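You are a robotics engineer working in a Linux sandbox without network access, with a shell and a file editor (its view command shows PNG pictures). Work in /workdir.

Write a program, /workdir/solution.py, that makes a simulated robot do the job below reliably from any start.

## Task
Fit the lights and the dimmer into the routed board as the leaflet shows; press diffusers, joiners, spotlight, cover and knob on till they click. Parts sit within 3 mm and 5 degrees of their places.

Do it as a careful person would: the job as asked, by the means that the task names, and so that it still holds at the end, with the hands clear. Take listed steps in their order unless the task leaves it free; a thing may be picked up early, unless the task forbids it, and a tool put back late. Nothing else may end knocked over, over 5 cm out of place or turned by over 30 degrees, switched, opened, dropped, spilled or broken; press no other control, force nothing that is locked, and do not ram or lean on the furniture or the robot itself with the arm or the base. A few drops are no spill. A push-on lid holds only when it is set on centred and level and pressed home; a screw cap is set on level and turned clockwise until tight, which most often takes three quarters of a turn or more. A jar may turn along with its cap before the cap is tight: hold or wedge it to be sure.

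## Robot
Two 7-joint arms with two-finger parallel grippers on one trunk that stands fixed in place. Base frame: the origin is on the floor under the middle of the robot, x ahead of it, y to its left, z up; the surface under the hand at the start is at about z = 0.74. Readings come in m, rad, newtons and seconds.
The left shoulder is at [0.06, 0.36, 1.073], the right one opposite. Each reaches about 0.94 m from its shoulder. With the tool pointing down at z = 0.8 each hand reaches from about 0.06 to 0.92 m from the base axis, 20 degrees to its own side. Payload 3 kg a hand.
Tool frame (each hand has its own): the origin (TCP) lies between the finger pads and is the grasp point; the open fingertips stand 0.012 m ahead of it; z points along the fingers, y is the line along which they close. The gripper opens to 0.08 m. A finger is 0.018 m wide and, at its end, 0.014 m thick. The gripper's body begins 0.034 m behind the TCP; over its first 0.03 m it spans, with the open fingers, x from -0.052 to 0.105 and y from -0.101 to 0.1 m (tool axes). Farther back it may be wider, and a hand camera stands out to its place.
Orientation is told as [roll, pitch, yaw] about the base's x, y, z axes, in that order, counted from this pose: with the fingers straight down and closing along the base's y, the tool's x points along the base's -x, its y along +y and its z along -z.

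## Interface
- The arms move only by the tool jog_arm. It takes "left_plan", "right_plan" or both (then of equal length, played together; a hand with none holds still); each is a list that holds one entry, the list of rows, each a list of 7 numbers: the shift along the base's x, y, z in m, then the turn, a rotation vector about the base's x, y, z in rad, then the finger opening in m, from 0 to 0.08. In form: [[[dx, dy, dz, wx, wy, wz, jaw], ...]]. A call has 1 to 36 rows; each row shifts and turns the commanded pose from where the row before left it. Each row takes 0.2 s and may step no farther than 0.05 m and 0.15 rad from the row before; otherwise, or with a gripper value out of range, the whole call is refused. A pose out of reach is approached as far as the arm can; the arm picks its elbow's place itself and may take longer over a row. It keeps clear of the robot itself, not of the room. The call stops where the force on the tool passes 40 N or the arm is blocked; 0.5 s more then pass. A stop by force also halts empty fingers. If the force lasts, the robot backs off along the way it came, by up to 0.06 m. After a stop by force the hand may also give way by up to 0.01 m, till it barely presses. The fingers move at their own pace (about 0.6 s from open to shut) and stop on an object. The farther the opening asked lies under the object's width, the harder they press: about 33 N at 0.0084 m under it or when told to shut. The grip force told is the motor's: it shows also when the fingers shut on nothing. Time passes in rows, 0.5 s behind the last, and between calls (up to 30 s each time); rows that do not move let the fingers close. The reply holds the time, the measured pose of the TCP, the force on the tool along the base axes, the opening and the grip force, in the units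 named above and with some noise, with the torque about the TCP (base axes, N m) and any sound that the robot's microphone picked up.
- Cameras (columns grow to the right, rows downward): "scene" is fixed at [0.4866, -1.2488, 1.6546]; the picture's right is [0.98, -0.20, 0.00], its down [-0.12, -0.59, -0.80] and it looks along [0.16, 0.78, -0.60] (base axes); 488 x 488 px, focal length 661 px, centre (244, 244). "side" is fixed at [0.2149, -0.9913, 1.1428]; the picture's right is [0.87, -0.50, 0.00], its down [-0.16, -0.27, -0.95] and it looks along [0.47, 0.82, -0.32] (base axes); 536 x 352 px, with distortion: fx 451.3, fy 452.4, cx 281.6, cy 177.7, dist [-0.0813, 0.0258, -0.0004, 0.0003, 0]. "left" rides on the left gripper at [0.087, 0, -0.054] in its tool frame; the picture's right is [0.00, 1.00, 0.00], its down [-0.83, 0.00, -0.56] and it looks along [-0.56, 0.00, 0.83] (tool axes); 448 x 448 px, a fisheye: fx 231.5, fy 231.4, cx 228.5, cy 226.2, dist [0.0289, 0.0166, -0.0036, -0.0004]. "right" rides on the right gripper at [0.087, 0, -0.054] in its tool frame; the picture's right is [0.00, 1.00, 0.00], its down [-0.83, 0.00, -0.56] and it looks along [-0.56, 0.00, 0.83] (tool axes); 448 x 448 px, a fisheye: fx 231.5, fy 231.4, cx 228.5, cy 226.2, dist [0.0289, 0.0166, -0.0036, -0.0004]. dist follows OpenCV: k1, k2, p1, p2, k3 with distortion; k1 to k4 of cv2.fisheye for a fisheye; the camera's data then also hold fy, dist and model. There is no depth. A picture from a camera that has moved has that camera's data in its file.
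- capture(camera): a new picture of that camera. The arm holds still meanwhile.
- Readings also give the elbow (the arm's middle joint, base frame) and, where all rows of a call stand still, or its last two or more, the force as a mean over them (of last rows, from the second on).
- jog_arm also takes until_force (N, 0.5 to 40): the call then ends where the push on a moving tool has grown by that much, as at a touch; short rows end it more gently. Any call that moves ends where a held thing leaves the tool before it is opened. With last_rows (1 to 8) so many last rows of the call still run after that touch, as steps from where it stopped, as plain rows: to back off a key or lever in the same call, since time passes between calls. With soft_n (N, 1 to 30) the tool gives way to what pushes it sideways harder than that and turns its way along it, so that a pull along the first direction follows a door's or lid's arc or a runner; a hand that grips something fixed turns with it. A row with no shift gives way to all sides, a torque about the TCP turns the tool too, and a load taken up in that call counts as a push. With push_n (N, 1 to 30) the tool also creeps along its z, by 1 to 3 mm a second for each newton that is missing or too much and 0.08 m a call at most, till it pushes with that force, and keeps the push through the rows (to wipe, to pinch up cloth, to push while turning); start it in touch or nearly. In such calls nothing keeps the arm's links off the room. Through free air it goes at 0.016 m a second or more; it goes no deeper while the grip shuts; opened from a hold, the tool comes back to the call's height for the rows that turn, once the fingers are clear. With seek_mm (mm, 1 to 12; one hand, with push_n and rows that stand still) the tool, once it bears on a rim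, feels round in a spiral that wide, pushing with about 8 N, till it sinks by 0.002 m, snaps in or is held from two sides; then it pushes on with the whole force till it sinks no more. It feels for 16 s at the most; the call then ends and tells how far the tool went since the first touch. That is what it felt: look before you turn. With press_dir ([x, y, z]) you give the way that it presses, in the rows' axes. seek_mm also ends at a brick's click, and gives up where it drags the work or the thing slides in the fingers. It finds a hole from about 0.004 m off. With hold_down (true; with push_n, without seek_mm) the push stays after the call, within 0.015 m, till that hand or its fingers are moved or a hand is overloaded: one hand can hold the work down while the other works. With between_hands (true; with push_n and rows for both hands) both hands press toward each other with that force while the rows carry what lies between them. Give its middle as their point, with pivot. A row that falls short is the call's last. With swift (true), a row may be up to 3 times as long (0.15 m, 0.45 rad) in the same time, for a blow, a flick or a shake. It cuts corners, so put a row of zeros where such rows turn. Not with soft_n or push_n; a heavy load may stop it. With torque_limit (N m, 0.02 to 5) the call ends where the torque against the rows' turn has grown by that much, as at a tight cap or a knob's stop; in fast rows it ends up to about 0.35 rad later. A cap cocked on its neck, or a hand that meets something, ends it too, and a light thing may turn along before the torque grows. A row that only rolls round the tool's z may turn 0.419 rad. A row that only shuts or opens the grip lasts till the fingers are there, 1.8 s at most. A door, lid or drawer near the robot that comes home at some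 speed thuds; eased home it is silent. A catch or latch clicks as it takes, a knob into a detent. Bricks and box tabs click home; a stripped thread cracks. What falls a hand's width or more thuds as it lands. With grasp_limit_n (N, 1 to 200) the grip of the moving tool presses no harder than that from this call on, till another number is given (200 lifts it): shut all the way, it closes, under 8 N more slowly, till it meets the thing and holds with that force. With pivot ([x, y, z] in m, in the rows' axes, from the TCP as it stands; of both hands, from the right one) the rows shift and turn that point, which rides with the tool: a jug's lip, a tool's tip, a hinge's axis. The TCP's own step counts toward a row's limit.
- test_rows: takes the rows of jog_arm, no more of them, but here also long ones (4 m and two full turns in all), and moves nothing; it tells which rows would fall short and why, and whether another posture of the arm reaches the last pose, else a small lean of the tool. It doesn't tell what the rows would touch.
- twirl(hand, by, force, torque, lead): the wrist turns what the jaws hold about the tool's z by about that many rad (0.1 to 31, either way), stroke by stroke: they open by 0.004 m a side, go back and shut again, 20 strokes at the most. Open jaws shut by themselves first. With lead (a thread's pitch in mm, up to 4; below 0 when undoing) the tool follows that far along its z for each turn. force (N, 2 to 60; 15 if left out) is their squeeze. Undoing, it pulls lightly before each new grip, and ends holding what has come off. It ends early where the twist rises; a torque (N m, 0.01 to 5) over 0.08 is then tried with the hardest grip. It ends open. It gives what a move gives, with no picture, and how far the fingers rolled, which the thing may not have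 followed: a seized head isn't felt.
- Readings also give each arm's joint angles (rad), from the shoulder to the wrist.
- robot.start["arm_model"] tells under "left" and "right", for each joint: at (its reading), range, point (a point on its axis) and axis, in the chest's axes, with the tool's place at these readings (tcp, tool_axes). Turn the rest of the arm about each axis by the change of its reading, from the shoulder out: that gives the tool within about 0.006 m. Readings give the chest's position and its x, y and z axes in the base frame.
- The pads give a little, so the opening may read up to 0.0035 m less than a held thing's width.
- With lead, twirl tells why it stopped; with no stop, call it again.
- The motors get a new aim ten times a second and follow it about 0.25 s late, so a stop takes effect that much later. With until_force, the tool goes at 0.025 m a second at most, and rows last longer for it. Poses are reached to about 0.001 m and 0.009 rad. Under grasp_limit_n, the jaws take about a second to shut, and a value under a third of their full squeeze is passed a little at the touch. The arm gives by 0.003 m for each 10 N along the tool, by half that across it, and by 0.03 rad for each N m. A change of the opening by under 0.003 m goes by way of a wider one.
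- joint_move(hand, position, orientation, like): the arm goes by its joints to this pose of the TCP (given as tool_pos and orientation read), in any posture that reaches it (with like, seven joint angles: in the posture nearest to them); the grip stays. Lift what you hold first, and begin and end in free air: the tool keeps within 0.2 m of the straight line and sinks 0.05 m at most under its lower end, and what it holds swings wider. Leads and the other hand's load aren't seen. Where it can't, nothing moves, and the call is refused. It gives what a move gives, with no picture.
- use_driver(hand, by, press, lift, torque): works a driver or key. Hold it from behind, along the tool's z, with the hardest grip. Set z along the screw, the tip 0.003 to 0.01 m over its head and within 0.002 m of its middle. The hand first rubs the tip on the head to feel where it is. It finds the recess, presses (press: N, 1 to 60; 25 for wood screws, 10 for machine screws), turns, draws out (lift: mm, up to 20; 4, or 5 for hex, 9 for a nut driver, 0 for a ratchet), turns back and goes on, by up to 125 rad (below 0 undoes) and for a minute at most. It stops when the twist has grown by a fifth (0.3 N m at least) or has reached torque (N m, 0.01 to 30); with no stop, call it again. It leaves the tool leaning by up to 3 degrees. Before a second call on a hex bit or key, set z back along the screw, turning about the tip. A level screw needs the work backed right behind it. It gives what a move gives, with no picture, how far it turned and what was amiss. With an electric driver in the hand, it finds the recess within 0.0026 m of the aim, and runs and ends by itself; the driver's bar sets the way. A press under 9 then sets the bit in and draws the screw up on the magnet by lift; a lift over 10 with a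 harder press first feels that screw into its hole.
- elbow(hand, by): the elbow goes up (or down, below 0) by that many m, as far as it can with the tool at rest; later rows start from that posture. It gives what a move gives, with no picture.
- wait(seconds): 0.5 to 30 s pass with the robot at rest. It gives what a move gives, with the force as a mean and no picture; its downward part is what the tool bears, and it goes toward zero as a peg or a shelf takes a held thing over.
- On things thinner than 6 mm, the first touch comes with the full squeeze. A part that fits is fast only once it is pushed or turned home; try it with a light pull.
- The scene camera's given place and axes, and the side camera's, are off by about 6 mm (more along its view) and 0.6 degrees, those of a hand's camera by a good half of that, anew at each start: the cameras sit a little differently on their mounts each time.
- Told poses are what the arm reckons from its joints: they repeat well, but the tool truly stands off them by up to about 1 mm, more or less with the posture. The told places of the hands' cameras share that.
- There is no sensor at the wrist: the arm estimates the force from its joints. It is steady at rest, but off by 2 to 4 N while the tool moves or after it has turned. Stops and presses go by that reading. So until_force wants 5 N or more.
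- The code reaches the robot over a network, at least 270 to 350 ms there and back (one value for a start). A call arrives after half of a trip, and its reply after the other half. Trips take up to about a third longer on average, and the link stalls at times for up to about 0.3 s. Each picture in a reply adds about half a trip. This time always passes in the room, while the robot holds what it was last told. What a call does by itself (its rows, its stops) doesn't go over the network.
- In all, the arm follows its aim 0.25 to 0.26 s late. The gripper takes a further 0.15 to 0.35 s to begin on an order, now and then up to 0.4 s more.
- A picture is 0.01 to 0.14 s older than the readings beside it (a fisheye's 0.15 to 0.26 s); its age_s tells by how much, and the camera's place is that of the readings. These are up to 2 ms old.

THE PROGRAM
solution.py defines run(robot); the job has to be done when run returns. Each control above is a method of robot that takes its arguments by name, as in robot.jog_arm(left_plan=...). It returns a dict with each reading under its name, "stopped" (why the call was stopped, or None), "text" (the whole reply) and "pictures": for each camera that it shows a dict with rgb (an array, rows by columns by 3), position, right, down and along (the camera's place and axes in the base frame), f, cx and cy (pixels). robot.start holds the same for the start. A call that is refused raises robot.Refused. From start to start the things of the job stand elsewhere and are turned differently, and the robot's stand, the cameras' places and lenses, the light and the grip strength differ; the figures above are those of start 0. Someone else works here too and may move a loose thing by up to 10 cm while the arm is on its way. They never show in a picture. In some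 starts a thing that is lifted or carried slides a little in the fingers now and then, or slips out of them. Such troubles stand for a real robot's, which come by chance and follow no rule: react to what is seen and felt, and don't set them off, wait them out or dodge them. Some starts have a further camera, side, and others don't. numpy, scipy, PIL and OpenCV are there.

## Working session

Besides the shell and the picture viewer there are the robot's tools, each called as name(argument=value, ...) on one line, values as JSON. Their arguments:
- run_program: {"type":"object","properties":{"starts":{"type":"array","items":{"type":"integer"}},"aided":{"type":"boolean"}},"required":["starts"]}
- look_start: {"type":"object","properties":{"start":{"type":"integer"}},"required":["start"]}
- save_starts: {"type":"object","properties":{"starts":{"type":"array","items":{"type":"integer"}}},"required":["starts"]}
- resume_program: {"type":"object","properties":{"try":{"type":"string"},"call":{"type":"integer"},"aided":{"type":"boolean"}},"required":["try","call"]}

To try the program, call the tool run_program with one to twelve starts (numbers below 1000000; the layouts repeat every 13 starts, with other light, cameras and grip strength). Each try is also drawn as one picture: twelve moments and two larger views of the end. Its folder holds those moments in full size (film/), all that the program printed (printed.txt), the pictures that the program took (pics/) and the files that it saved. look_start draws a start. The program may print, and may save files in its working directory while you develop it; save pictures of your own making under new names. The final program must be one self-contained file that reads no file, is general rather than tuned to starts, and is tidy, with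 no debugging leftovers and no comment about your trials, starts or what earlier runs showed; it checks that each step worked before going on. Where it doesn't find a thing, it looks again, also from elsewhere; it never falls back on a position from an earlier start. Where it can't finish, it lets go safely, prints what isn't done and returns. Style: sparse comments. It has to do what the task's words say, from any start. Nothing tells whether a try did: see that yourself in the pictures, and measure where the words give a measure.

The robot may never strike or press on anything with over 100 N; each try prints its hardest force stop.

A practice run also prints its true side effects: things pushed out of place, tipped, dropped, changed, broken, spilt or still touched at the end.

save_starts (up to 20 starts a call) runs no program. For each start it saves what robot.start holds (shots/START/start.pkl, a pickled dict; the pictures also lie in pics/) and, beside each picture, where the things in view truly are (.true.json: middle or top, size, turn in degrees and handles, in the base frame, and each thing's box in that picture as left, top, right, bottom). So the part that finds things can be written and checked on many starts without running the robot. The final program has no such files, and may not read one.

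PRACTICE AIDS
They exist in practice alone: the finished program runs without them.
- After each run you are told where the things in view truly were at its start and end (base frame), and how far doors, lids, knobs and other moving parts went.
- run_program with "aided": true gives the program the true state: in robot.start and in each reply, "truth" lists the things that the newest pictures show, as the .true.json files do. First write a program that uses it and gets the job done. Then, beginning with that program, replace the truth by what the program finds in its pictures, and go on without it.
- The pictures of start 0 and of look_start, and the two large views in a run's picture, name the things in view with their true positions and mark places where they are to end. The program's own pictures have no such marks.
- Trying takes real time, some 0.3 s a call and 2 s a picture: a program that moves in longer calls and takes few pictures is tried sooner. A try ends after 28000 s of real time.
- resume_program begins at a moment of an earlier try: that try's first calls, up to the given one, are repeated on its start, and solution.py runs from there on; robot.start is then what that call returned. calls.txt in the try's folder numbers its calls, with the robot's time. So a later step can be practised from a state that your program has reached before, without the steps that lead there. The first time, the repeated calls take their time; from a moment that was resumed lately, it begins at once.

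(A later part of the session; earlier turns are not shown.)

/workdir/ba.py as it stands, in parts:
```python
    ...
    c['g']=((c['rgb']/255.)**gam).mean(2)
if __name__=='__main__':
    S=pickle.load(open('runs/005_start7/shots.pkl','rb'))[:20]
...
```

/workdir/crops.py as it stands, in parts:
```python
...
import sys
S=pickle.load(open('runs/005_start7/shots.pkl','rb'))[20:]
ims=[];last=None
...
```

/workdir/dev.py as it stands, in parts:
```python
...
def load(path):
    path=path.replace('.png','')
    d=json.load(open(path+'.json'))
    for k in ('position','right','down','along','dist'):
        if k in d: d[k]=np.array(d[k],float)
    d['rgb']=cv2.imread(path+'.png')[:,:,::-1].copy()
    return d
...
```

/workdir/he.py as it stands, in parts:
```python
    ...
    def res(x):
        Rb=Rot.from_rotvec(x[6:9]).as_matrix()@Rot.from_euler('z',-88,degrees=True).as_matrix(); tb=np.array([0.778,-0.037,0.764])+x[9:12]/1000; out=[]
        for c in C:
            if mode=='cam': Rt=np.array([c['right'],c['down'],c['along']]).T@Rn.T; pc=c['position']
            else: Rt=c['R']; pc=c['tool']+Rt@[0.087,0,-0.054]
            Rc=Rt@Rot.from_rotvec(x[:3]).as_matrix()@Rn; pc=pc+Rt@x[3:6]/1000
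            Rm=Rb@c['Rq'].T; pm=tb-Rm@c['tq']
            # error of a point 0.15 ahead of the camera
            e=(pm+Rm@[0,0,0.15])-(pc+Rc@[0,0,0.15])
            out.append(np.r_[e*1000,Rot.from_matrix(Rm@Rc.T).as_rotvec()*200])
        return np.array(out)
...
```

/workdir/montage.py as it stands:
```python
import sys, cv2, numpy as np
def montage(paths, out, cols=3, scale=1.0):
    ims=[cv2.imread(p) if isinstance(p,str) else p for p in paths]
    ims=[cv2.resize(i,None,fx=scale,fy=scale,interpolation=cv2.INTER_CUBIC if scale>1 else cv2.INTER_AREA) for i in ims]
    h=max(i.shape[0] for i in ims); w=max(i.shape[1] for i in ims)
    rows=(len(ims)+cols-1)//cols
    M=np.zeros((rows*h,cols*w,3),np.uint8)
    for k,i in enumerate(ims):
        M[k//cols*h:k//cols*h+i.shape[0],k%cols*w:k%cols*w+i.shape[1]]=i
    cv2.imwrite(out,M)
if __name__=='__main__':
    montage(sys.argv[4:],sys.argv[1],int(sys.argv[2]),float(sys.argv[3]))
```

View /workdir/v/sv.png

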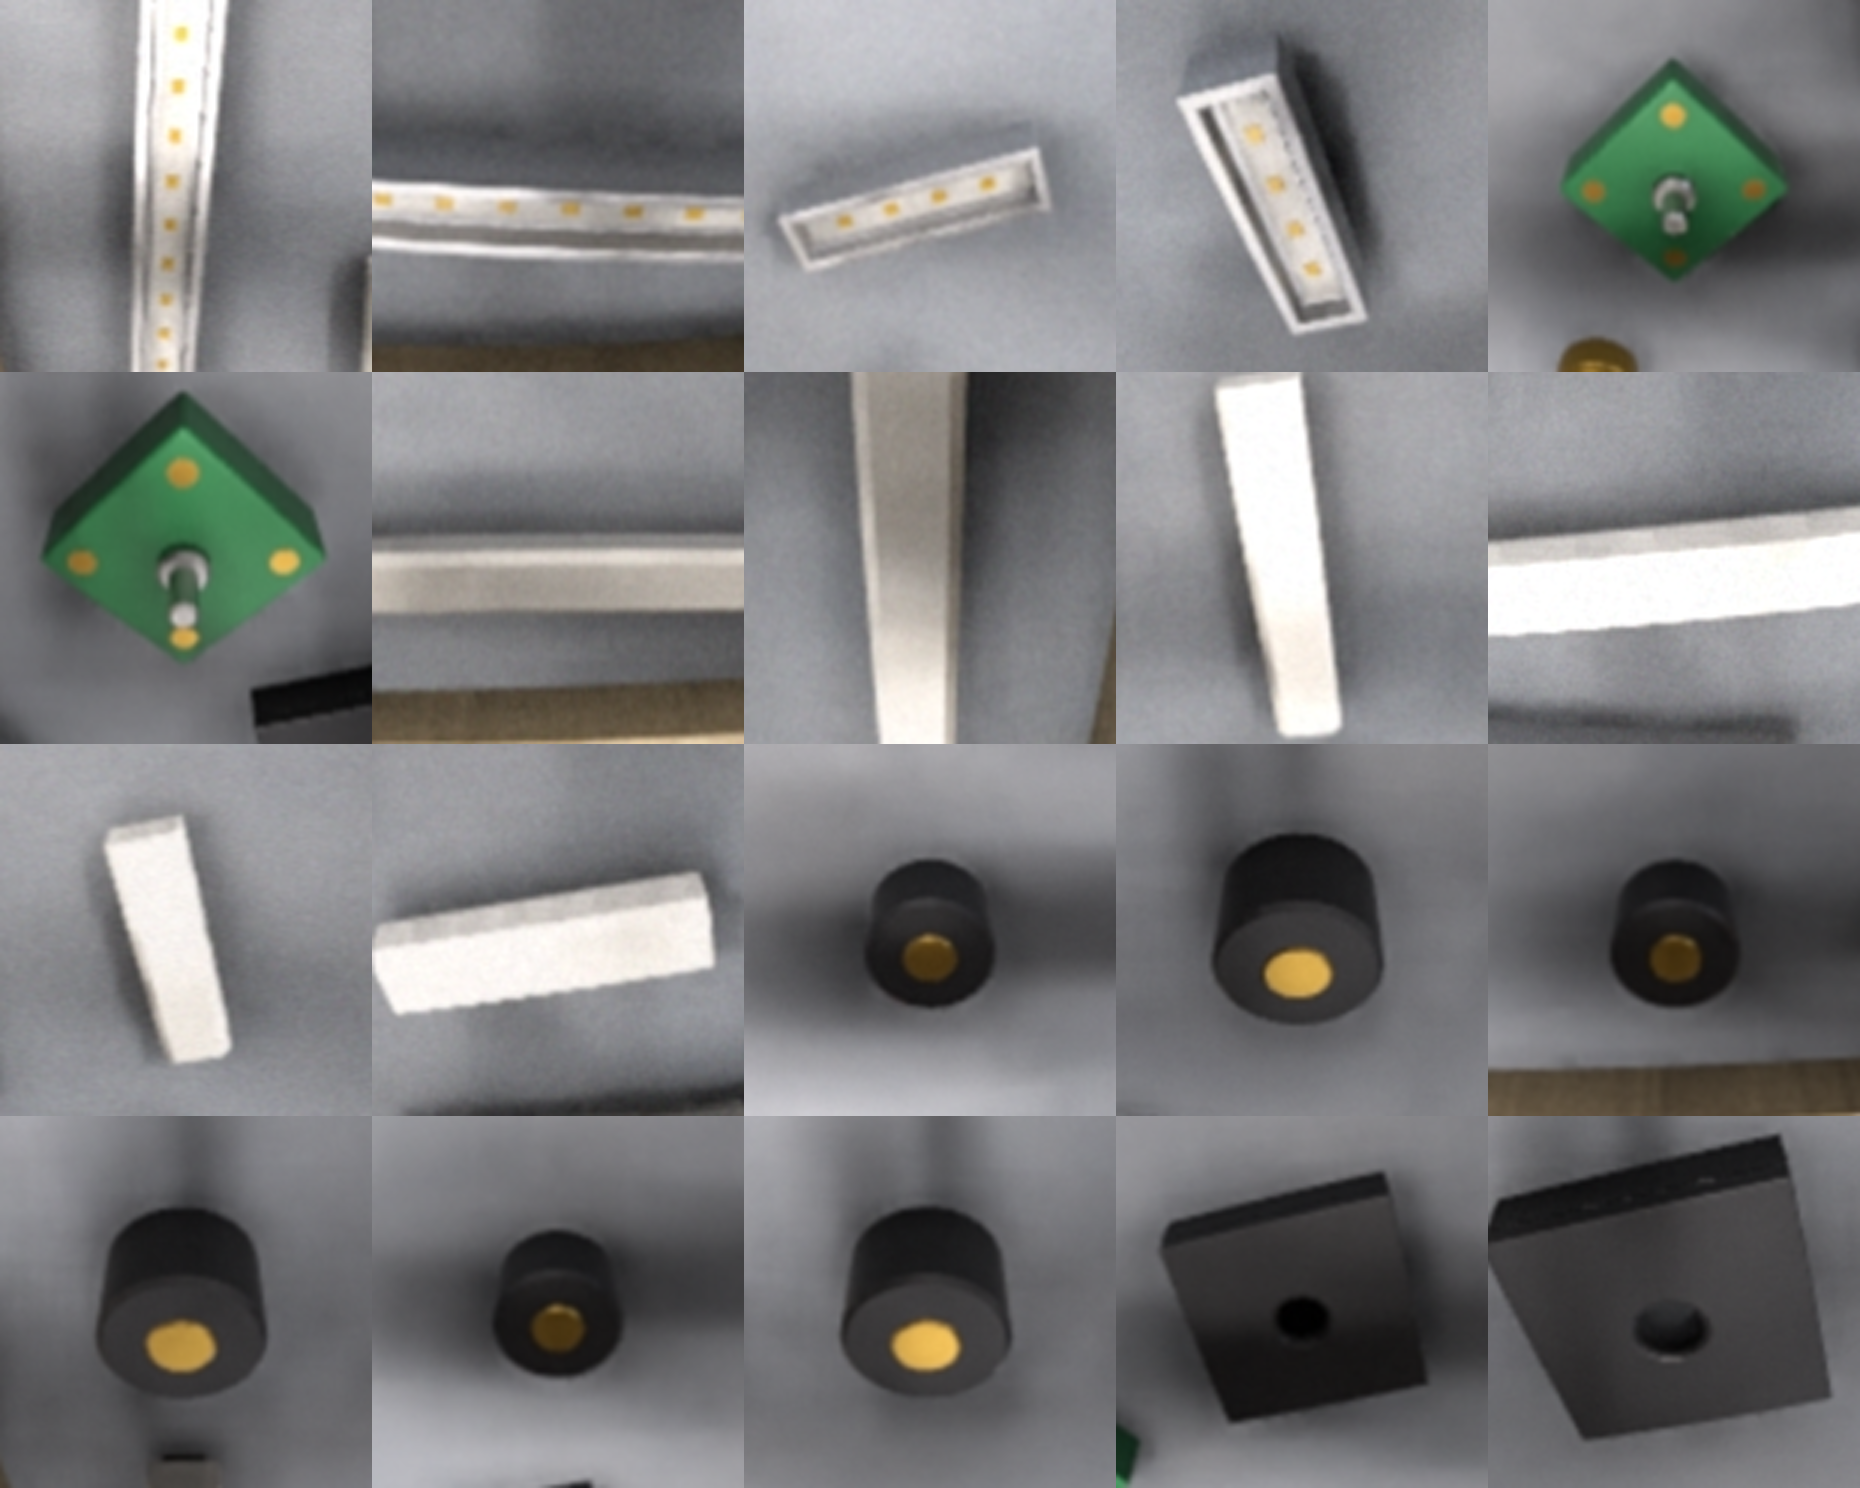

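```bash
mkdir -p /workdir/src && cd /workdir/src && cat > a_geom.py <<'E'
"""Assembles the light panel: light bars, diffusers, joiners, spotlight, dimmer module, cover and knob."""
import itertools
from dataclasses import dataclass, field

import cv2
import numpy as np
from numpy.linalg import inv, norm
from scipy.optimize import least_squares
from scipy.spatial.transform import Rotation

MM = 0.001
DEG = np.pi / 180
TABLE = 0.740
UP = np.array([0.0, 0.0, 1.0])
RANDOM = np.random.default_rng(0)


# ---------------------------------------------------------------- frames

def frame(position=(0, 0, 0), rotation=np.eye(3)):
    pose = np.eye(4)
    pose[:3, :3], pose[:3, 3] = rotation, position
    return pose


def turn(vector):
    return Rotation.from_rotvec(vector).as_matrix()


def rotvec(rotation):
    return Rotation.from_matrix(rotation).as_rotvec()


def flat(x, y, z, yaw=0.0):
    c, s = np.cos(yaw), np.sin(yaw)
    return np.array([[c, -s, 0, x], [s, c, 0, y], [0, 0, 1, z], [0, 0, 0, 1]])


def shifted(pose, by):
    return frame(pose[:3, 3] + by, pose[:3, :3])


def apply(pose, points):
    return np.asarray(points, float) @ pose[:3, :3].T + pose[:3, 3]


def yaw_of(pose):
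    return np.arctan2(pose[1, 0], pose[0, 0])


def tilt_of(pose):
    return np.arccos(np.clip(pose[2, 2], -1, 1))


def wrap(angle, period=2 * np.pi):
    return (angle + period / 2) % period - period / 2


def unit(vector):
    return vector / (norm(vector, axis=-1, keepdims=True) + 1e-12)


def corners(*spans):
    return np.array(list(itertools.product(*spans)), float)


# ---------------------------------------------------------------- shapes (given in mm)

ANY, DARK, WARM, GOLD = (0, 0, 0), (-0.58, -0.58, -0.58), (0.8, 0.55, 0), (0.6, 0.2, -0.8)


def edge_rows(points, tangents, normals, tint, weight):
    """Edge samples: point, tangent, outward normal, colour of the inside against the outside, weight."""
    rows = np.empty((len(points), 13))
    rows[:, :3], rows[:, 3:6], rows[:, 6:9] = np.multiply(points, MM), tangents, normals
    rows[:, 9:12], rows[:, 12] = tint, weight
    return rows


def loop(size, z, tint=ANY, at=(0, 0), weight=1.0):
    """A level circle (size is its diameter) or rectangle (size is a pair)."""
    if np.isscalar(size):
        angles = np.linspace(0, 2 * np.pi, int(np.clip(size, 8, 44)), endpoint=False)
        normals = np.c_[np.cos(angles), np.sin(angles), 0 * angles]
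        points = normals * size / 2
    else:
        points, normals = [], []
        for axis, sign in itertools.product((0, 1), (-1, 1)):
            half = max(size[1 - axis] / 2 - 2, 0)
            for along in np.linspace(-half, half, int(np.clip(half * 0.8, 1, 12 + half / 5))):
                normals.append(np.eye(3)[axis] * sign)
                points.append(normals[-1] * size[axis] / 2 + np.eye(3)[1 - axis] * along)
    return edge_rows(np.add(points, [*at, z]), np.cross(UP, normals), normals, tint, weight)


@dataclass
class Prism:
    size: object
    bottom: float
    top: float

    def __post_init__(self):
        self.round = np.isscalar(self.size)
        if self.round:
            angles = np.arange(16) * np.pi / 8
            sides, reach = np.c_[np.cos(angles), np.sin(angles), 0 * angles], [self.size * 0.49] * 16
            outline = sides[:, :2] * self.size * 0.505
        else:
            sides, reach = np.r_[np.eye(3)[:2], -np.eye(3)[:2]], np.tile(self.size, 2) / 2
            outline = corners((-0.5, 0.5), (-0.5, 0.5)) * self.size
        self.planes = np.r_[sides, [UP, -UP]], (np.r_[reach, self.top, -self.bottom] - 0.2) * MM
        self.hull = np.array([[*p, z] for p in outline for z in (self.bottom, self.top)]) * MM

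    def uprights(self, eye):
        """The vertical edges, or a cylinder's outline as seen from the eye."""
        if self.round:
            half = np.arccos(min(1, self.size / 2 * MM / (norm(eye[:2]) + 1e-9)))
            angles = np.arctan2(eye[1], eye[0]) + np.array([-half, half])
            feet = np.c_[np.cos(angles), np.sin(angles)] * self.size / 2
        else:
            feet = corners((-0.5, 0.5), (-0.5, 0.5)) * self.size
        points = np.array([[*p, z] for p in feet for z in np.arange(self.bottom + 2, self.top - 1, 3)])
        return edge_rows(points, UP, unit(points * [1, 1, 0]), ANY, 0.7)

    def hides(self, points, eye):
        normals, offsets = self.planes
        room, slope = offsets - points @ normals.T, (eye - points) @ normals.T
        crossing = room / np.where(abs(slope) < 1e-9, 1e-9, slope)
        enter = np.where(slope < 0, crossing, 0).max(1)
        return enter.clip(0) < np.where(slope >= 0, crossing, 1).min(1)


class Shape:
    """Origin in the middle of the underside; the first solid is the one that is gripped."""

    def __init__(self, solids, loops):
        self.solids, self.loops, self.body = solids, np.vstack(loops), solids[0]
        self.round = self.body.round
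        self.length, self.width = np.broadcast_to(self.body.size, 2) * MM
        self.height = self.body.top * MM
        self.middle = UP * self.height / 2
        self.hull = np.vstack([s.hull for s in solids])
        self.period = 0 if self.round else np.pi / 2 if self.length == self.width else np.pi

    def edges(self, eye):
        rows = np.vstack([self.loops] + [s.uprights(eye) for s in self.solids])
        return rows[~np.any([s.hides(rows[:, :3], eye) for s in self.solids], axis=0)]


def light_bar(length):
    count = int(length // 14)
    leds = [loop((3.2, 3.2), 11.5, GOLD, ((k - (count - 1) / 2) * 14, 0), 1.5) for k in range(count)]
    return Shape([Prism((length, 18), 0, 16)],
                 [loop((length, 18), 16), loop((length - 4.6, 13.4), 16, DARK, weight=0.5),
                  loop((length, 18), 0, weight=0.4)])


def diffuser(length):
    return Shape([Prism((length, 18), 5, 13.5), Prism((length, 13), 13, 16), Prism((length - 6, 11.4), 0, 5.5)],
                 [loop((length, 18), 13.5), loop((length, 13), 16, weight=0.7), loop((length, 18), 5)])


JOINER = Shape([Prism(30, 0, 21.5)], [loop(29.4, 21.5), loop(29.4, 0.5), loop(11, 22, GOLD, weight=2)])
SPOTLIGHT = Shape([Prism(54, 10, 21.5), Prism(48, 0, 10.5)],
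                  [loop(53.4, 21.5), loop(54, 10), loop(48, 0, weight=0.6), loop(46, 22, weight=0.5)])
MODULE = Shape([Prism((44, 44), 0, 20), Prism(6, 20, 38)],
               [loop((43.4, 43.4), 19.7), loop((43.4, 43.4), 0.3), loop(6, 38, weight=0.5)]
               + [loop(5, 20.2, GOLD, at) for at in corners((-16, 16), (-16, 16))])
COVER = Shape([Prism((53, 53), 0, 15)], [loop((53, 53), 15), loop((53, 53), 0), loop(13, 15)])
KNOB = Shape([Prism(28, 0, 18)], [loop(27.4, 17.7), loop(27.4, 0.3)])
LENGTHS = {"long": 210, "medium": 102, "short": 66}
CHANNELS = {"long": (0, 70, 0), "medium": (125, 0, 90), "short": (-125, 18, 90)}
JOINER_PLACES = [(-125, 70, 0), (125, 70, 0), (125, -70, 0)]
SPOT_PLACE, DIMMER_PLACE = (0, -30, 0), (-125, -56, 0)
POCKETS = [((211.6, 19.6), CHANNELS["long"]), ((19.6, 103.6), CHANNELS["medium"]), ((19.6, 67.6), CHANNELS["short"]),
           (49.6, SPOT_PLACE), ((45.6, 45.6), DIMMER_PLACE)] + [(31.6, at) for at in JOINER_PLACES]
BOARD = Shape([Prism((340, 220), 0, 24)],
              [loop((340, 220), 24, WARM)] + [loop(size, 24, DARK, at[:2]) for size, at in POCKETS])
E
cat > b_vision.py <<'E'


# ---------------------------------------------------------------- pictures

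def finger_boxes(gap):
    """Corner points of the pads and finger links in the tool frame."""
    half = gap / 2 / MM
    pad = corners((-9, 9), (half, half + 13.5), (-7, 12))
    link = np.r_[corners((-9, 9), (half + 5, half + 13.5), (-7,)), corners((-11, 11), (half + 6, half + 26), (-34, -22))]
    return [box * [MM, side * MM, MM] for side in (-1, 1) for box in (pad, link)]


def camera_frame(picture):
    axes = np.array([picture["right"], picture["down"], picture["along"]], float).T
    return frame(picture["position"], turn(rotvec(axes)))


class Mount:
    """Where a hand camera sits on its tool: as told, and as calibrated."""

    def __init__(self, told):
        self.told, self.true, self.slack = told, told, 14


class View:
    def __init__(self, picture, mount, gap):
        self.rgb = np.asarray(picture["rgb"], np.float32)[:, :, :3]
        self.focal = np.array([picture["f"], picture.get("fy", picture["f"])])
        self.centre = np.array([picture["cx"], picture["cy"]]) - 0.5
        self.dist = np.asarray(picture["dist"], float)
        self.mount, self.gap = mount, gap
        self.tool = camera_frame(picture) @ inv(mount.told)

    @property
    def camera(self):
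        return self.tool @ self.mount.true

    def project(self, points):
        camera = self.camera
        q = (points - camera[:3, 3]) @ camera[:3, :3]
        radius = np.hypot(q[..., 0], q[..., 1]) + 1e-12
        angle = np.arctan2(radius, q[..., 2])
        square, k = np.minimum(angle, 1.4) ** 2, self.dist
        bent = angle * (1 + square * (k[0] + square * (k[1] + square * (k[2] + square * k[3]))))
        return q[..., :2] * (bent / radius)[..., None] * self.focal + self.centre

    def sample(self, image, pixels):
        pixels = pixels.astype(np.float32)
        return cv2.remap(image, pixels[..., 0], pixels[..., 1], cv2.INTER_LINEAR)

    def blot(self, mask, points, margin):
        """Blanks the picture of a convex body. Straight edges bend in a fisheye, so long bodies go by slices."""
        first, second = np.triu_indices(len(points), 1) if len(points) <= 12 else ([0], [0])
        share = np.linspace(0, 1, 13)[:, None, None]
        dense = np.r_[points, (points[first] * share + points[second] * (1 - share)).reshape(-1, 3)]
        along = dense[:, np.ptp(dense, axis=0).argmax()]
        cuts = np.linspace(along.min(), along.max(), 2 + int(np.ptp(along) / 0.06))
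        pixels = self.project(dense).clip(-2000, 2000).round().astype(np.int32)
        for low, high in zip(cuts, cuts[1:]):
            outline = cv2.convexHull(pixels[(along > low - 0.012) & (along < high + 0.012)])
            cv2.fillConvexPoly(mask, outline, 0)
            cv2.polylines(mask, [outline], True, 0, 2 * margin + 1)

    def clear(self, bodies=()):
        """Mask of the pixels that neither the hand nor the given bodies cover."""
        mask = np.zeros(self.rgb.shape[:2], np.uint8)
        cv2.circle(mask, tuple(self.centre.astype(int).tolist()), int(self.focal[0] * 1.13), 1, -1)
        mask[:3], mask[:, :3], mask[:, -3:] = 0, 0, 0
        lip = self.project(apply(self.tool, corners((0.017,), np.linspace(-0.11, 0.11, 15), (-0.032,))))
        below = np.r_[lip, [[2000, lip[-1, 1]], [2000, 2000], [-2000, 2000], [-2000, lip[0, 1]]]]
        cv2.fillPoly(mask, [(below - [0, self.mount.slack]).astype(np.int32)], 0)
        for box in finger_boxes(self.gap):
            self.blot(mask, apply(self.tool, box), self.mount.slack)
        for points in bodies:
            self.blot(mask, points, 3)
        return mask


# ---------------------------------------------------------------- fitting a shape to its edges

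STEP = 0.5


@dataclass
class Fit:
    pose: np.ndarray
    support: float = 0.0
    seen: float = 0.0
    error: np.ndarray = field(default_factory=lambda: np.full(6, np.inf))


def edge_profiles(view, mask, shape, pose, axes, reach):
    """For each edge sample in sight: the contrast along its normal, its Jacobian and its weight."""
    rows = shape.edges(apply(inv(pose), view.camera[:3, 3]))
    points = apply(pose, rows[:, :3])
    pixels = view.project(points)
    keep = view.sample(mask, pixels[None])[0] > 0
    total = rows[:, 12].sum()
    rows, points, pixels = rows[keep], points[keep], pixels[keep]
    offsets = np.arange(-reach - 1, reach + 1.01, STEP)
    if not len(rows):
        return np.zeros((0, len(offsets) - 4)), np.zeros((0, 6)), np.zeros(0), total
    slopes = np.stack([view.project(points + 1e-5 * axis) - pixels for axis in axes[:3, :3].T], 1) / 1e-5
    to_axes = pose[:3, :3].T @ axes[:3, :3]
    tangent = unit(np.einsum("ni,nij->nj", rows[:, 3:6] @ to_axes, slopes))
    normal = tangent[:, ::-1] * [-1, 1]
    normal *= np.where(np.einsum("ni,nij,nj->n", rows[:, 6:9] @ to_axes, slopes, normal) < 0, -1, 1)[:, None]
    line = pixels[:, None] + offsets[:, None] * normal[:, None]
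    colour = sum(view.sample(view.rgb, line + side * tangent[:, None]) for side in (-1, 0, 1)) / 3
    fall = (colour[:, :-4] + colour[:, 1:-3] - colour[:, 3:-1] - colour[:, 4:]) / 3
    tint = rows[:, None, 9:12]
    contrast = np.where(tint.any(2), (fall * tint).sum(2).clip(0), norm(fall, axis=2))
    contrast *= view.sample(mask, line[:, 2:-2]) > 0
    push = np.einsum("nij,nj->ni", slopes, normal)
    return contrast, np.c_[push, np.cross(apply(inv(axes), points), push)], rows[:, 12], total


def best_offset(contrast, jacobian, weight, state, spread):
    """Random search for the small motion that puts most samples on strong edges."""
    strength = cv2.GaussianBlur(np.pad(contrast / (contrast + 18), ((0, 0), (1, 1))), (5, 1), 1.2)
    middle, rows = strength.shape[1] // 2, np.arange(len(weight))
    trials = np.r_[np.zeros((1, 6)), RANDOM.normal(size=(1200, 6)) * spread]
    for shrink in (0.35, 0.12, 0.05, 0):
        columns = (trials @ jacobian.T / STEP + middle).round().astype(int).clip(0, 2 * middle)
        score = strength[rows, columns] @ weight / weight.sum() - 0.002 * (((state + trials) / spread) ** 2).sum(1)
        best = trials[np.argsort(-score)[:16]]
        trials = np.r_[best, np.repeat(best, 25, 0) + RANDOM.normal(size=(400, 6)) * spread * shrink]
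    return best[0]


def nearest_peaks(contrast, within):
    offsets = (np.arange(contrast.shape[1]) - contrast.shape[1] // 2) * STEP
    peaks = np.zeros_like(contrast)
    inner = contrast[:, 1:-1]
    peaks[:, 1:-1] = inner * ((inner >= contrast[:, :-2]) & (inner > contrast[:, 2:]))
    column = (peaks * np.exp(-0.5 * (offsets / within) ** 2)).argmax(1).clip(1, len(offsets) - 2)
    rows = np.arange(len(column))
    before, top, after = (contrast[rows, column + k] for k in (-1, 0, 1))
    fine = ((before - after) / np.minimum(before - 2 * top + after, -1e-6) / 2).clip(-1, 1)
    return offsets[column] + fine * STEP, peaks[rows, column]


def fit_shape(shape, pose, views, spread, bodies=(), axes=None, search=(12, 6)):
    """Moves the pose until the shape's edges lie on the pictures'. spread: prior per axis, in mm and degrees."""
    spread = np.multiply(spread, [MM] * 3 + [DEG] * 3)
    axes = frame(apply(pose, shape.middle), (pose if axes is None else axes)[:3, :3])
    local, state = inv(axes) @ pose, np.zeros(6)
    masks = [view.clear(bodies) for view in views]
    for stage, reach in enumerate([*search, 3, 3, 3]):
        moved = axes @ frame(state[:3], turn(state[3:]))
        parts = [edge_profiles(v, m, shape, moved @ local, moved, reach) for v, m in zip(views, masks)]
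        contrast, jacobian, weight = (np.concatenate([p[k] for p in parts]) for k in range(3))
        if len(weight) < 10:
            return Fit(pose)
        if stage < len(search):
            state = state + best_offset(contrast, jacobian, weight, state, spread)
            continue
        offset, peak = nearest_peaks(contrast, 1.5)
        trust, change = weight * peak ** 2 / (peak ** 2 + 6 ** 2), np.zeros(6)
        for width in (1.2, 0.8, 0.5, 0.5):
            robust = trust / (1 + ((offset - jacobian @ change) / width) ** 2)
            information = (jacobian.T * robust) @ jacobian + np.diag(spread ** -2.0)
            change = np.linalg.solve(information, jacobian.T @ (robust * offset) - state / spread ** 2)
        state = state + change
    agree = trust * np.exp(-0.5 * ((offset - jacobian @ change) / 0.8) ** 2)
    return Fit(axes @ frame(state[:3], turn(state[3:])) @ local, agree.sum() / weight.sum(),
               max(p[2].sum() / p[3] for p in parts), np.sqrt(np.diag(inv(information))) / ([MM] * 3 + [DEG] * 3))


def calibrate(mount, views, board):
    """Finds the camera's true place on the tool, and the board, from views of the board."""
    marks = corners((-0.12, 0.12), (-0.07, 0.07), (BOARD.height,))
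    for spread, search in (((7, 7, 5, 0.6, 0.6, 1.5), (20, 8)), ((1.5, 1.5, 1.5, 0.5, 0.5, 0.5), (4,))):
        fits = [(v, fit_shape(BOARD, board, [v], spread, search=search)) for v in views]
        sights = [(v.tool, apply(inv(v.camera) @ f.pose, marks)) for v, f in fits if f.support > 0.5 and f.seen > 0.3]
        if len(sights) < 3:
            return None

        def unpack(x):
            return (mount.told @ frame(x[:3] * MM, turn(x[3:6] * DEG)),
                    flat(board[0, 3] + x[6] * MM, board[1, 3] + x[7] * MM, TABLE + x[8] * MM, yaw_of(board) + x[9] * DEG))

        def residuals(x):
            camera, pose = unpack(x)
            misses = [(apply(tool @ camera, seen) - apply(pose, marks)).ravel() / (0.6 * MM) for tool, seen in sights]
            return np.concatenate(misses + [x[:3] / 5, x[3:6] / 0.5, [x[8] / 0.3]])

        mount.true, board = unpack(least_squares(residuals, np.zeros(10), loss="soft_l1").x)
        mount.slack = 3
    return board
E
cd .. && cat > lib.py <<'E'
import glob,pickle,time
exec(''.join(open(f).read() for f in sorted(glob.glob('/workdir/src/*.py'))))
np.set_printoptions(suppress=True,precision=2,linewidth=200)
from montage import montage
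NOM=frame([0.087,0,-0.054],np.array([[0,1,0],[-0.8267,0,-0.5627],[-0.5627,0,0.8267]]).T); NOM[:3,:3]=turn(rotvec(NOM[:3,:3]))
def tpose(t): return flat(t['centre'][0],t['centre'][1],t['foot_top_z'][0],t['yaw']*DEG)
def alltruth(S):
    T={}
    for c in S:
        for t in c['truth'] or []: T.setdefault((t['name'],round(t['centre'][0],2),round(t['centre'][1],2)) if 'joiner' in t['name'] else t['name'],t)
    return list(T.values())
def shape_of(n):
    for k,l in LENGTHS.items():
        if n==k+' light bar': return light_bar(l)
        if n==k+' diffuser': return diffuser(l)
    return {'round joiner':JOINER,'round spotlight':SPOTLIGHT,'dimmer module':MODULE,'dimmer cover':COVER,'dimmer knob':KNOB,'routed board':BOARD}.get(n)
def overlay(v,shape,pose,k=3,size=None,bodies=()):
    rows=shape.edges(apply(inv(pose),v.camera[:3,3])); p=v.project(apply(pose,rows[:,:3])); m=v.clear(bodies)
    im=v.rgb[:,:,::-1].copy(); im[m==0]*=0.8
    im=cv2.resize(im.astype(np.uint8),None,fx=k,fy=k,interpolation=cv2.INTER_CUBIC)
    for q in p: cv2.circle(im,tuple(((q+.5)*k-.5).round().astype(int).tolist()),1,(0,0,255),-1)
    if size:
        c=((v.project(apply(pose,shape.middle))+.5)*k).clip(0,448*k)
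        im=cv2.getRectSubPix(im,(size,size),(float(c[0]),float(c[1])))
    return im
def survey(s):
    S=pickle.load(open(glob.glob(f'/workdir/runs/00[89]_start{s}/shots.pkl')[0],'rb'))
    M={h:Mount(NOM) for h in('left','right')}
    V={h:[View(c,M[h],c['gap']) for c in S if c['hand']==h] for h in M}
    return S,M,V,alltruth(S)
E
cat > t1.py <<'E'
from lib import *
for s in range(13,26):
    S,M,V,T=survey(s); b=tpose([t for t in T if 'board' in t['name']][0]); out=''
    t0=time.time()
    for h in M:
        B=calibrate(M[h],V[h][1:],b@flat(0.003,-0.003,0,0.01))
        d=inv(M[h].told)@M[h].true
        fs=[fit_shape(BOARD,B,[v],(1,1,.7,.2,.2,.3),search=()) for v in V[h][1:]]
        e=np.array([(f.pose-B)[:3,3]*1000 for f in fs if f.seen>.3])
        out+=f' {h[0]} {d[:3,3]*1000} {rotvec(d[:3,:3])/DEG} B {(B-b)[:3,3]*1000} {wrap(yaw_of(B)-yaw_of(b))/DEG:.2f} rms {np.sqrt((e**2).mean(0))} sup {np.median([f.support for f in fs]):.2f}'
    print(s,out,'%.1f'%(time.time()-t0))
montage([overlay(v,BOARD,B,1) for v in V[h][1:]],'v/sv.png',3,1)
E
python3 t1.py
```

```text
13  l [-1.85  2.41 -1.46] [ 0.32  0.15 -0.27] B [-0.09 -0.78  0.04] -0.66 rms [0.16 0.21 0.2 ] sup 0.81 r [ 2.27 -2.66  9.39] [ 0.18 -0.08 -0.05] B [-0.09 -0.86  0.05] -0.51 rms [0.1  0.13 0.2 ] sup 0.83 0.7
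14  l [ 3.25 -2.24  2.26] [ 0.03 -0.03 -0.06] B [ 1.46 -1.39  0.12] -0.15 rms [0.23 0.18 0.11] sup 0.84 r [ 1.58 -1.83  2.35] [ 0.31 -0.19 -0.07] B [ 0.46 -0.61 -0.02] -0.15 rms [0.13 0.07 0.16] sup 0.91 0.6
15  l [-2.84 -2.82  6.18] [ 0.09 -0.23  0.02] B [-0.06 -0.35  0.06] -0.45 rms [0.07 0.18 0.1 ] sup 0.94 r [ 3.24 -1.1  -1.91] [-0.01 -0.23  0.27] B [-0.27 -1.44 -0.04] -0.54 rms [0.1  0.21 0.15] sup 0.81 0.6
16  l [ 2.47 -0.76  3.78] [ 0.08 -0.08  0.52] B [ 0.42 -0.12  0.05] 0.40 rms [0.15 0.16 0.18] sup 0.85 r [ 0.34 -2.06  3.89] [-0.07  0.01  0.33] B [ 0.37 -0.1  -0.01] 0.38 rms [0.11 0.1  0.14] sup 0.92 0.6
17  l [1.23 2.71 3.86] [-0.02 -0.09 -0.27] B [ 0.73 -0.85  0.01] 0.18 rms [0.07 0.12 0.17] sup 0.94 r [3.14 1.57 1.36] [0.01 0.24 0.24] B [-0.26 -0.36 -0.06] 0.23 rms [0.19 0.24 0.1 ] sup 0.94 0.6
18  l [2.08 0.41 2.77] [ 0.38 -0.26  0.18] B [-0.38 -1.08  0.06] 0.15 rms [0.1  0.25 0.17] sup 0.84 r [-0.79 -2.2  -7.33] [0.09 0.11 0.65] B [-0.05 -1.2  -0.04] 0.10 rms [0.14 0.16 0.1 ] sup 0.94 0.6
19  l [ 2.02 -0.18 -4.73] [ 0.15 -0.04 -0.02] B [ 0.63 -1.15  0.01] -0.04 rms [0.12 0.28 0.09] sup 0.93 r [ 3.95 -1.78  6.86] [-0.03 -0.21  0.04] B [ 0.34 -0.63  0.  ] -0.02 rms [0.16 0.08 0.06] sup 0.86 0.6
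20  l [ 1.44 -1.91  4.34] [ 0.15  0.09 -0.03] B [0.33 0.39 0.04] 0.31 rms [0.09 0.22 0.15] sup 0.93 r [ 0.93 -1.59  1.61] [ 0.03 -0.18  0.01] B [-0.2   0.57 -0.  ] 0.32 rms [0.08 0.07 0.07] sup 0.90 0.6
21  l [-6.45  0.7   4.95] [-0.16 -0.16 -0.06] B [0.8  0.25 0.06] 0.35 rms [0.15 0.2  0.13] sup 0.92 r [-1.48  0.59 -1.94] [-0.05 -0.38  0.19] B [ 0.38 -0.07 -0.03] 0.39 rms [0.06 0.15 0.12] sup 0.93 0.6
22  l [-0.87  2.24  2.21] [ 0.26 -0.29 -0.02] B [-0.51  1.03  0.06] 0.40 rms [0.13 0.28 0.09] sup 0.90 r [2.89 1.41 2.04] [-0.21 -0.21  0.09] B [-0.85  0.28 -0.02] 0.35 rms [0.12 0.09 0.1 ] sup 0.94 0.6
23  l [ 0.31 -2.76 -4.19] [ 0.36 -0.28 -0.11] B [-0.3   2.01  0.01] 0.25 rms [0.11 0.28 0.28] sup 0.93 r [ 1.6  -0.6  -0.74] [-0.27 -0.07  0.16] B [-0.99  1.47 -0.01] 0.22 rms [0.07 0.12 0.19] sup 0.86 0.6
24  l [ 3.77 -0.37 -5.42] [-0.14 -0.14  0.07] B [ 0.91 -0.57  0.08] 0.39 rms [0.19 0.16 0.07] sup 0.88 r [-1.25  0.14  1.4 ] [ 0.06 -0.04 -0.09] B [-0.41  0.18  0.02] 0.42 rms [0.08 0.13 0.11] sup 0.87 0.6
25  l [-2.26 -4.05  1.86] [ 0.43 -0.26 -0.59] B [ 0.84 -0.57  0.1 ] 0.34 rms [0.13 0.2  0.17] sup 0.83 r [ 0.33 -0.57 -6.15] [ 0.17 -0.21  0.31] B [-0.55  0.29 -0.09] 0.37 rms [0.15 0.27 0.09] sup 0.93 0.6
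```

View /workdir/v/sv.png

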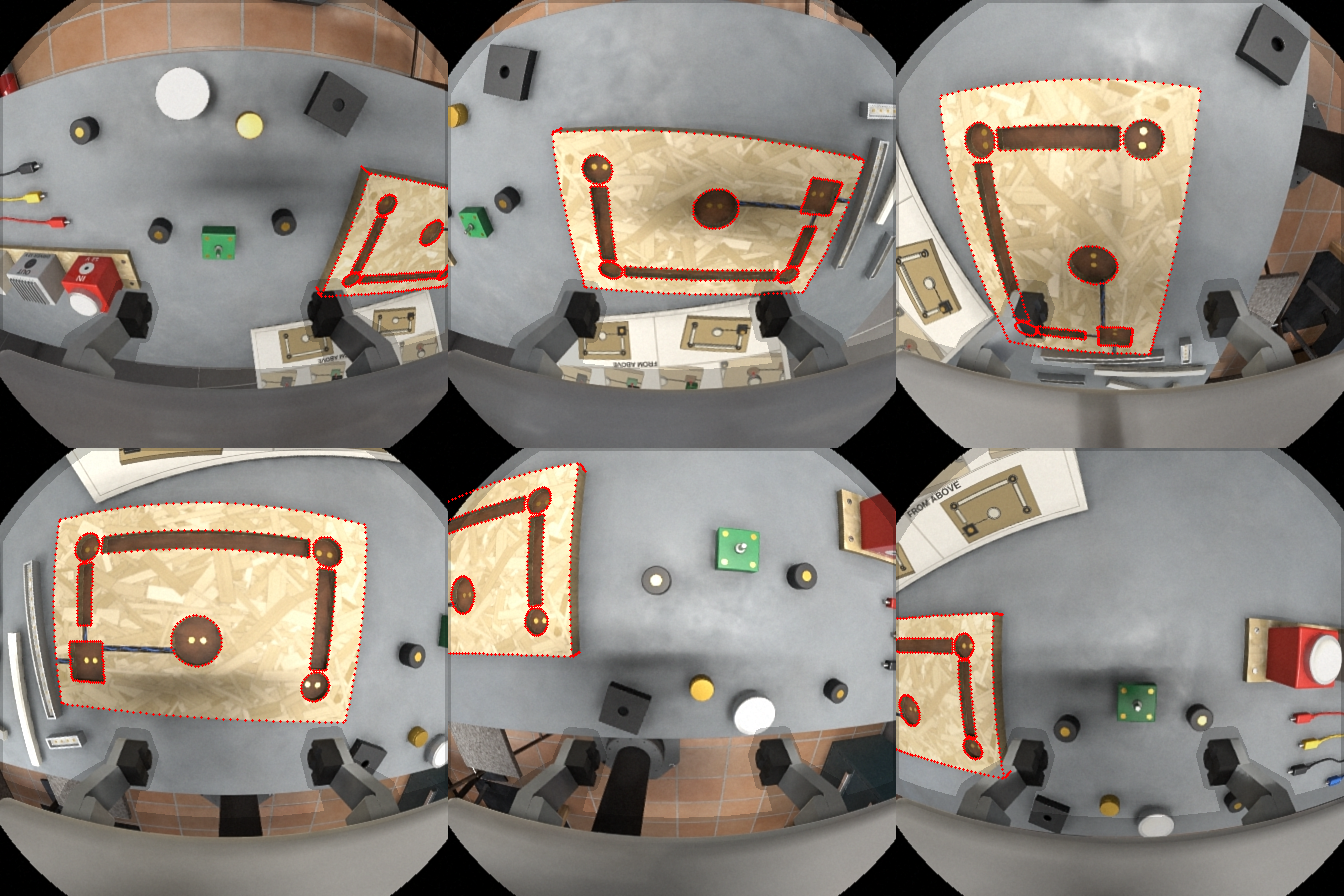

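```bash
cd /workdir && cat > t2.py <<'E'
from lib import *
import copy
S=pickle.load(open('runs/005_start7/shots.pkl','rb'))
M={h:Mount(NOM) for h in('left','right')}
T=alltruth(S); b=tpose([t for t in T if 'board' in t['name']][0])
for h in M: calibrate(M[h],[View(c,M[h],c['gap']) for c in S[:20] if c['hand']==h],b)
def loops(shape):
    L=shape.loops; key=np.c_[L[:,2],L[:,9:13]]; cut=[0]+[i for i in range(1,len(L)) if (key[i]!=key[i-1]).any()]+[len(L)]
    return [L[a:b] for a,b in zip(cut,cut[1:])]
def regress(shape,items):
    for L in loops(shape):
        A=[];y=[];W=[]
        for pose,vs in items:
          for v in vs:
            sh=copy.copy(shape); eye=apply(inv(pose),v.camera[:3,3])
            rows=L[~np.any([s.hides(L[:,:3],eye) for s in shape.solids],axis=0)]
            if not len(rows): continue
            m=v.clear(); rows=rows[v.sample(m,v.project(apply(pose,rows[:,:3]))[None])[0]>0]
            if not len(rows): continue
            sh.edges=lambda e:rows
            c,J,w,_=edge_profiles(v,m,sh,pose,pose,4); off,pk=nearest_peaks(c,2)
            A.append(np.c_[J[:,0]*rows[:,6]*2e-3/4*2,J[:,1]*rows[:,7]*2e-3/4*2,J[:,2]*1e-3]/[2,2,1]); y.append(off);W.append(pk**2/(pk**2+36))
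        A=np.vstack(A);y=np.concatenate(y);W=np.concatenate(W)
        if shape.round: A=np.c_[A[:,0]+A[:,1],A[:,2]]
        r=least_squares(lambda x:np.r_[(A@x-y)*np.sqrt(W),x*.1],np.zeros(A.shape[1]),loss='cauchy',f_scale=0.4)
        print('   loop z %.1f size %s n %d w %.2f  d(size,z)'%(L[0,2]*1e3,np.ptp(L[:,:2],axis=0)*1e3,len(y),W.mean()),r.x,'mad %.2f'%np.median(abs(A@r.x-y)))
ims=[]
if __name__=='__main__':
  for k in range(20,60,4):
    vs=[View(c,M[c['hand']],c['gap']) for c in S[k:k+4]]; n=S[k]['tag']; sh=shape_of(n)
    t=min([t for t in T if t['name']==n],key=lambda t:norm(vs[1].project(np.array(t['centre']))-224))
    f=fit_shape(sh,tpose(t),vs,(2,2,.05,.01,.01,2 if not sh.round else .01))
    print(n,(f.pose-tpose(t))[:3,3]*1e3,'sup %.2f'%f.support,[ (np.round((g.pose-f.pose)[:2,3]*1e3,1).tolist(),round(float(g.support),2)) for g in [fit_shape(sh,tpose(t),[v],(2,2,.3,.1,.1,2 if not sh.round else .01)) for v in vs]])
    regress(sh,[(f.pose,vs)])
    ims+=[overlay(v,sh,f.pose,3,380) for v in vs[1::2]]
  montage(ims,'v/sv.png',5,1)
E
python3 t2.py
```

```text
long light bar [-0.31 -0.17  0.04] sup 0.79 [([-0.0, 0.1], 0.9), ([-0.0, 0.1], 0.85), ([-0.2, -0.5], 0.75), ([0.2, 0.0], 0.89)]
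   loop z 16.0 size [210.  18.] n 296 w 0.98  d(size,z) [-0.09 -0.15  0.68] mad 0.15
   loop z 16.0 size [205.4  13.4] n 280 w 0.94  d(size,z) [-0.86 -0.66  0.35] mad 0.19
   loop z 0.0 size [210.  18.] n 32 w 0.46  d(size,z) [ 0.   -0.62  0.93] mad 0.77
short light bar [-0.31 -0.41  0.  ] sup 0.71 [([0.0, -0.0], 0.75), ([0.2, 0.1], 0.63), ([0.3, -0.5], 0.82), ([-0.2, 0.3], 0.8)]
   loop z 16.0 size [66. 18.] n 184 w 0.96  d(size,z) [-0.12 -0.24  0.21] mad 0.26
   loop z 16.0 size [61.4 13.4] n 160 w 0.86  d(size,z) [-0.51 -0.59 -0.29] mad 0.30
   loop z 0.0 size [66. 18.] n 81 w 0.68  d(size,z) [0.11 0.8  1.57] mad 0.28
dimmer module [ 0.3   0.7  -0.01] sup 0.41 [([0.3, -0.2], 0.46), ([0.5, 0.1], 0.38), ([-0.2, 0.2], 0.48), ([-0.5, -1.1], 0.34)]Traceback (most recent call last):
  File "/workdir/t2.py", line 34, in <module>
    regress(sh,[(f.pose,vs)])
    ~~~~~~~^^^^^^^^^^^^^^^^^^
  File "/workdir/t2.py", line 23, in regress
    A=np.vstack(A);y=np.concatenate(y);W=np.concatenate(W)
    return _nx.concatenate(arrs, 0, dtype=dtype, casting=casting)
           ~~~~~~~~~~~~~~~^^^^^^^^^^^^^^^^^^^^^^^^^^^^^^^^^^^^^^^
ValueError: need at least one array to concatenate
```

View /workdir/v/sv.png

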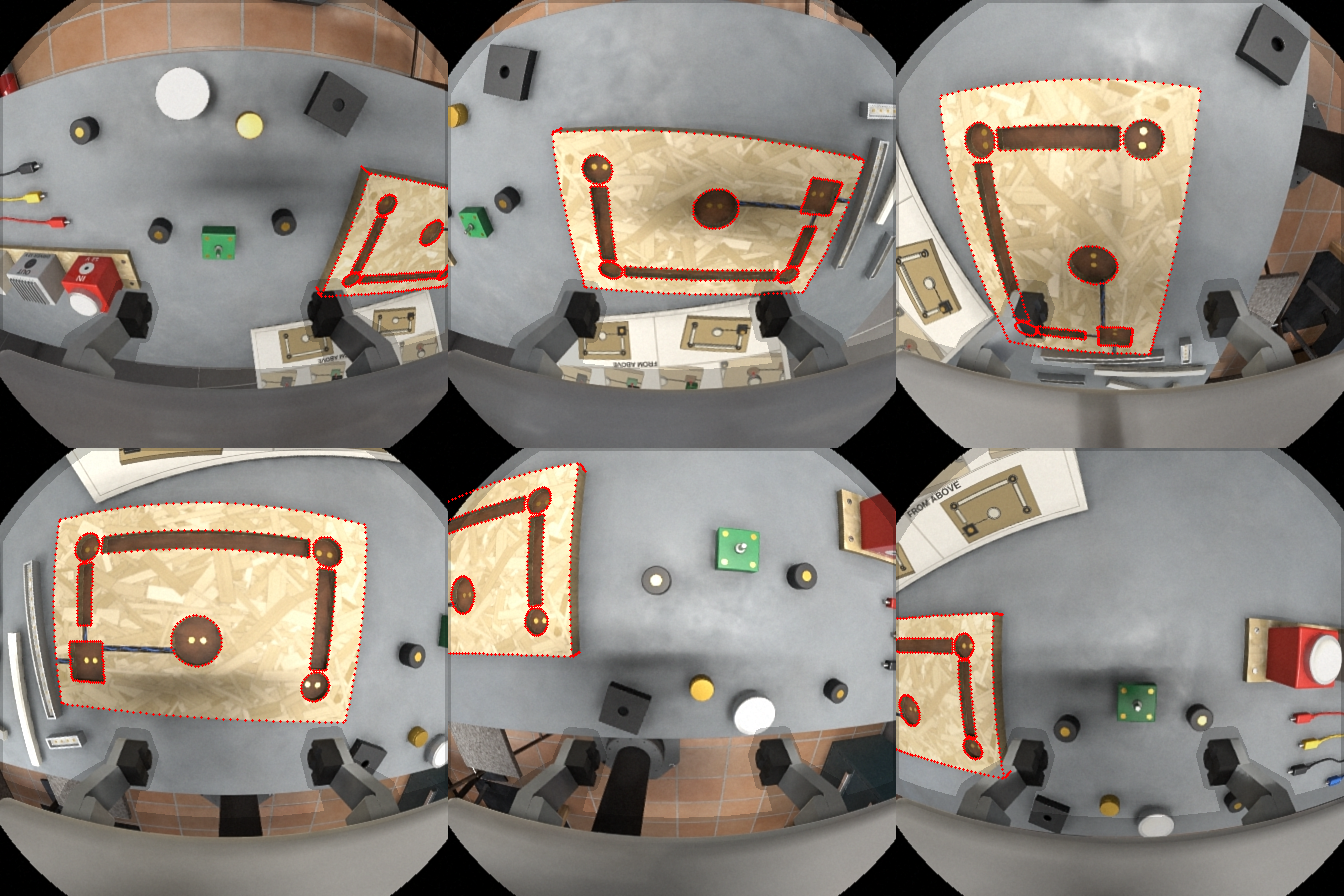

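```bash
cd /workdir && sed -i 's/\[self.size \* 0.49\] \* 16/[self.size * 0.48] * 16/; s/self.top, -self.bottom\] - 0.2)/self.top, -self.bottom] - 0.5)/' src/a_geom.py && sed -i 's/        A=np.vstack(A);y=/        if not A: continue\n        A=np.vstack(A);y=/' t2.py && python3 t2.py
```

```text
long light bar [-0.28 -0.18  0.04] sup 0.79 [([0.0, 0.0], 0.9), ([-0.0, 0.1], 0.84), ([-0.3, -0.5], 0.75), ([0.2, 0.0], 0.89)]
   loop z 16.0 size [210.  18.] n 296 w 0.99  d(size,z) [-0.07 -0.15  0.68] mad 0.16
   loop z 16.0 size [205.4  13.4] n 280 w 0.94  d(size,z) [-0.84 -0.66  0.35] mad 0.19
   loop z 0.0 size [210.  18.] n 32 w 0.47  d(size,z) [ 0.   -0.62  0.93] mad 0.76
short light bar [-0.32 -0.39  0.  ] sup 0.71 [([0.0, -0.0], 0.75), ([0.2, 0.1], 0.63), ([0.3, -0.5], 0.82), ([-0.2, 0.2], 0.79)]
   loop z 16.0 size [66. 18.] n 184 w 0.96  d(size,z) [-0.11 -0.24  0.21] mad 0.26
   loop z 16.0 size [61.4 13.4] n 160 w 0.86  d(size,z) [-0.52 -0.6  -0.28] mad 0.30
   loop z 0.0 size [66. 18.] n 88 w 0.70  d(size,z) [0.36 0.84 1.62] mad 0.27
dimmer module [ 0.32  0.33 -0.01] sup 0.64 [([0.2, 0.0], 0.72), ([0.1, 0.3], 0.65), ([-0.1, -0.1], 0.73), ([-0.4, -0.3], 0.55)]
   loop z 19.7 size [43.4 43.4] n 240 w 0.90  d(size,z) [-0.1   0.05 -0.06] mad 0.21
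   loop z 0.3 size [43.4 43.4] n 120 w 0.92  d(size,z) [ 0.18 -0.14  0.45] mad 0.13
   loop z 38.0 size [6. 6.] n 32 w 0.98  d(size,z) [-0.24 -0.16 -0.65] mad 0.43
   loop z 20.2 size [37. 37.] n 128 w 0.82  d(size,z) [ 0.64  0.5  -1.15] mad 0.98Traceback (most recent call last):
  File "/workdir/t2.py", line 33, in <module>
    f=fit_shape(sh,tpose(t),vs,(2,2,.05,.01,.01,2 if not sh.round else .01))
  File "<string>", line 329, in fit_shape
  File "<string>", line 272, in edge_profiles
  File "<string>", line 146, in edges
  File "<string>", line 123, in uprights
ValueError: operands could not be broadcast together with shapes (0,) (3,) 
```

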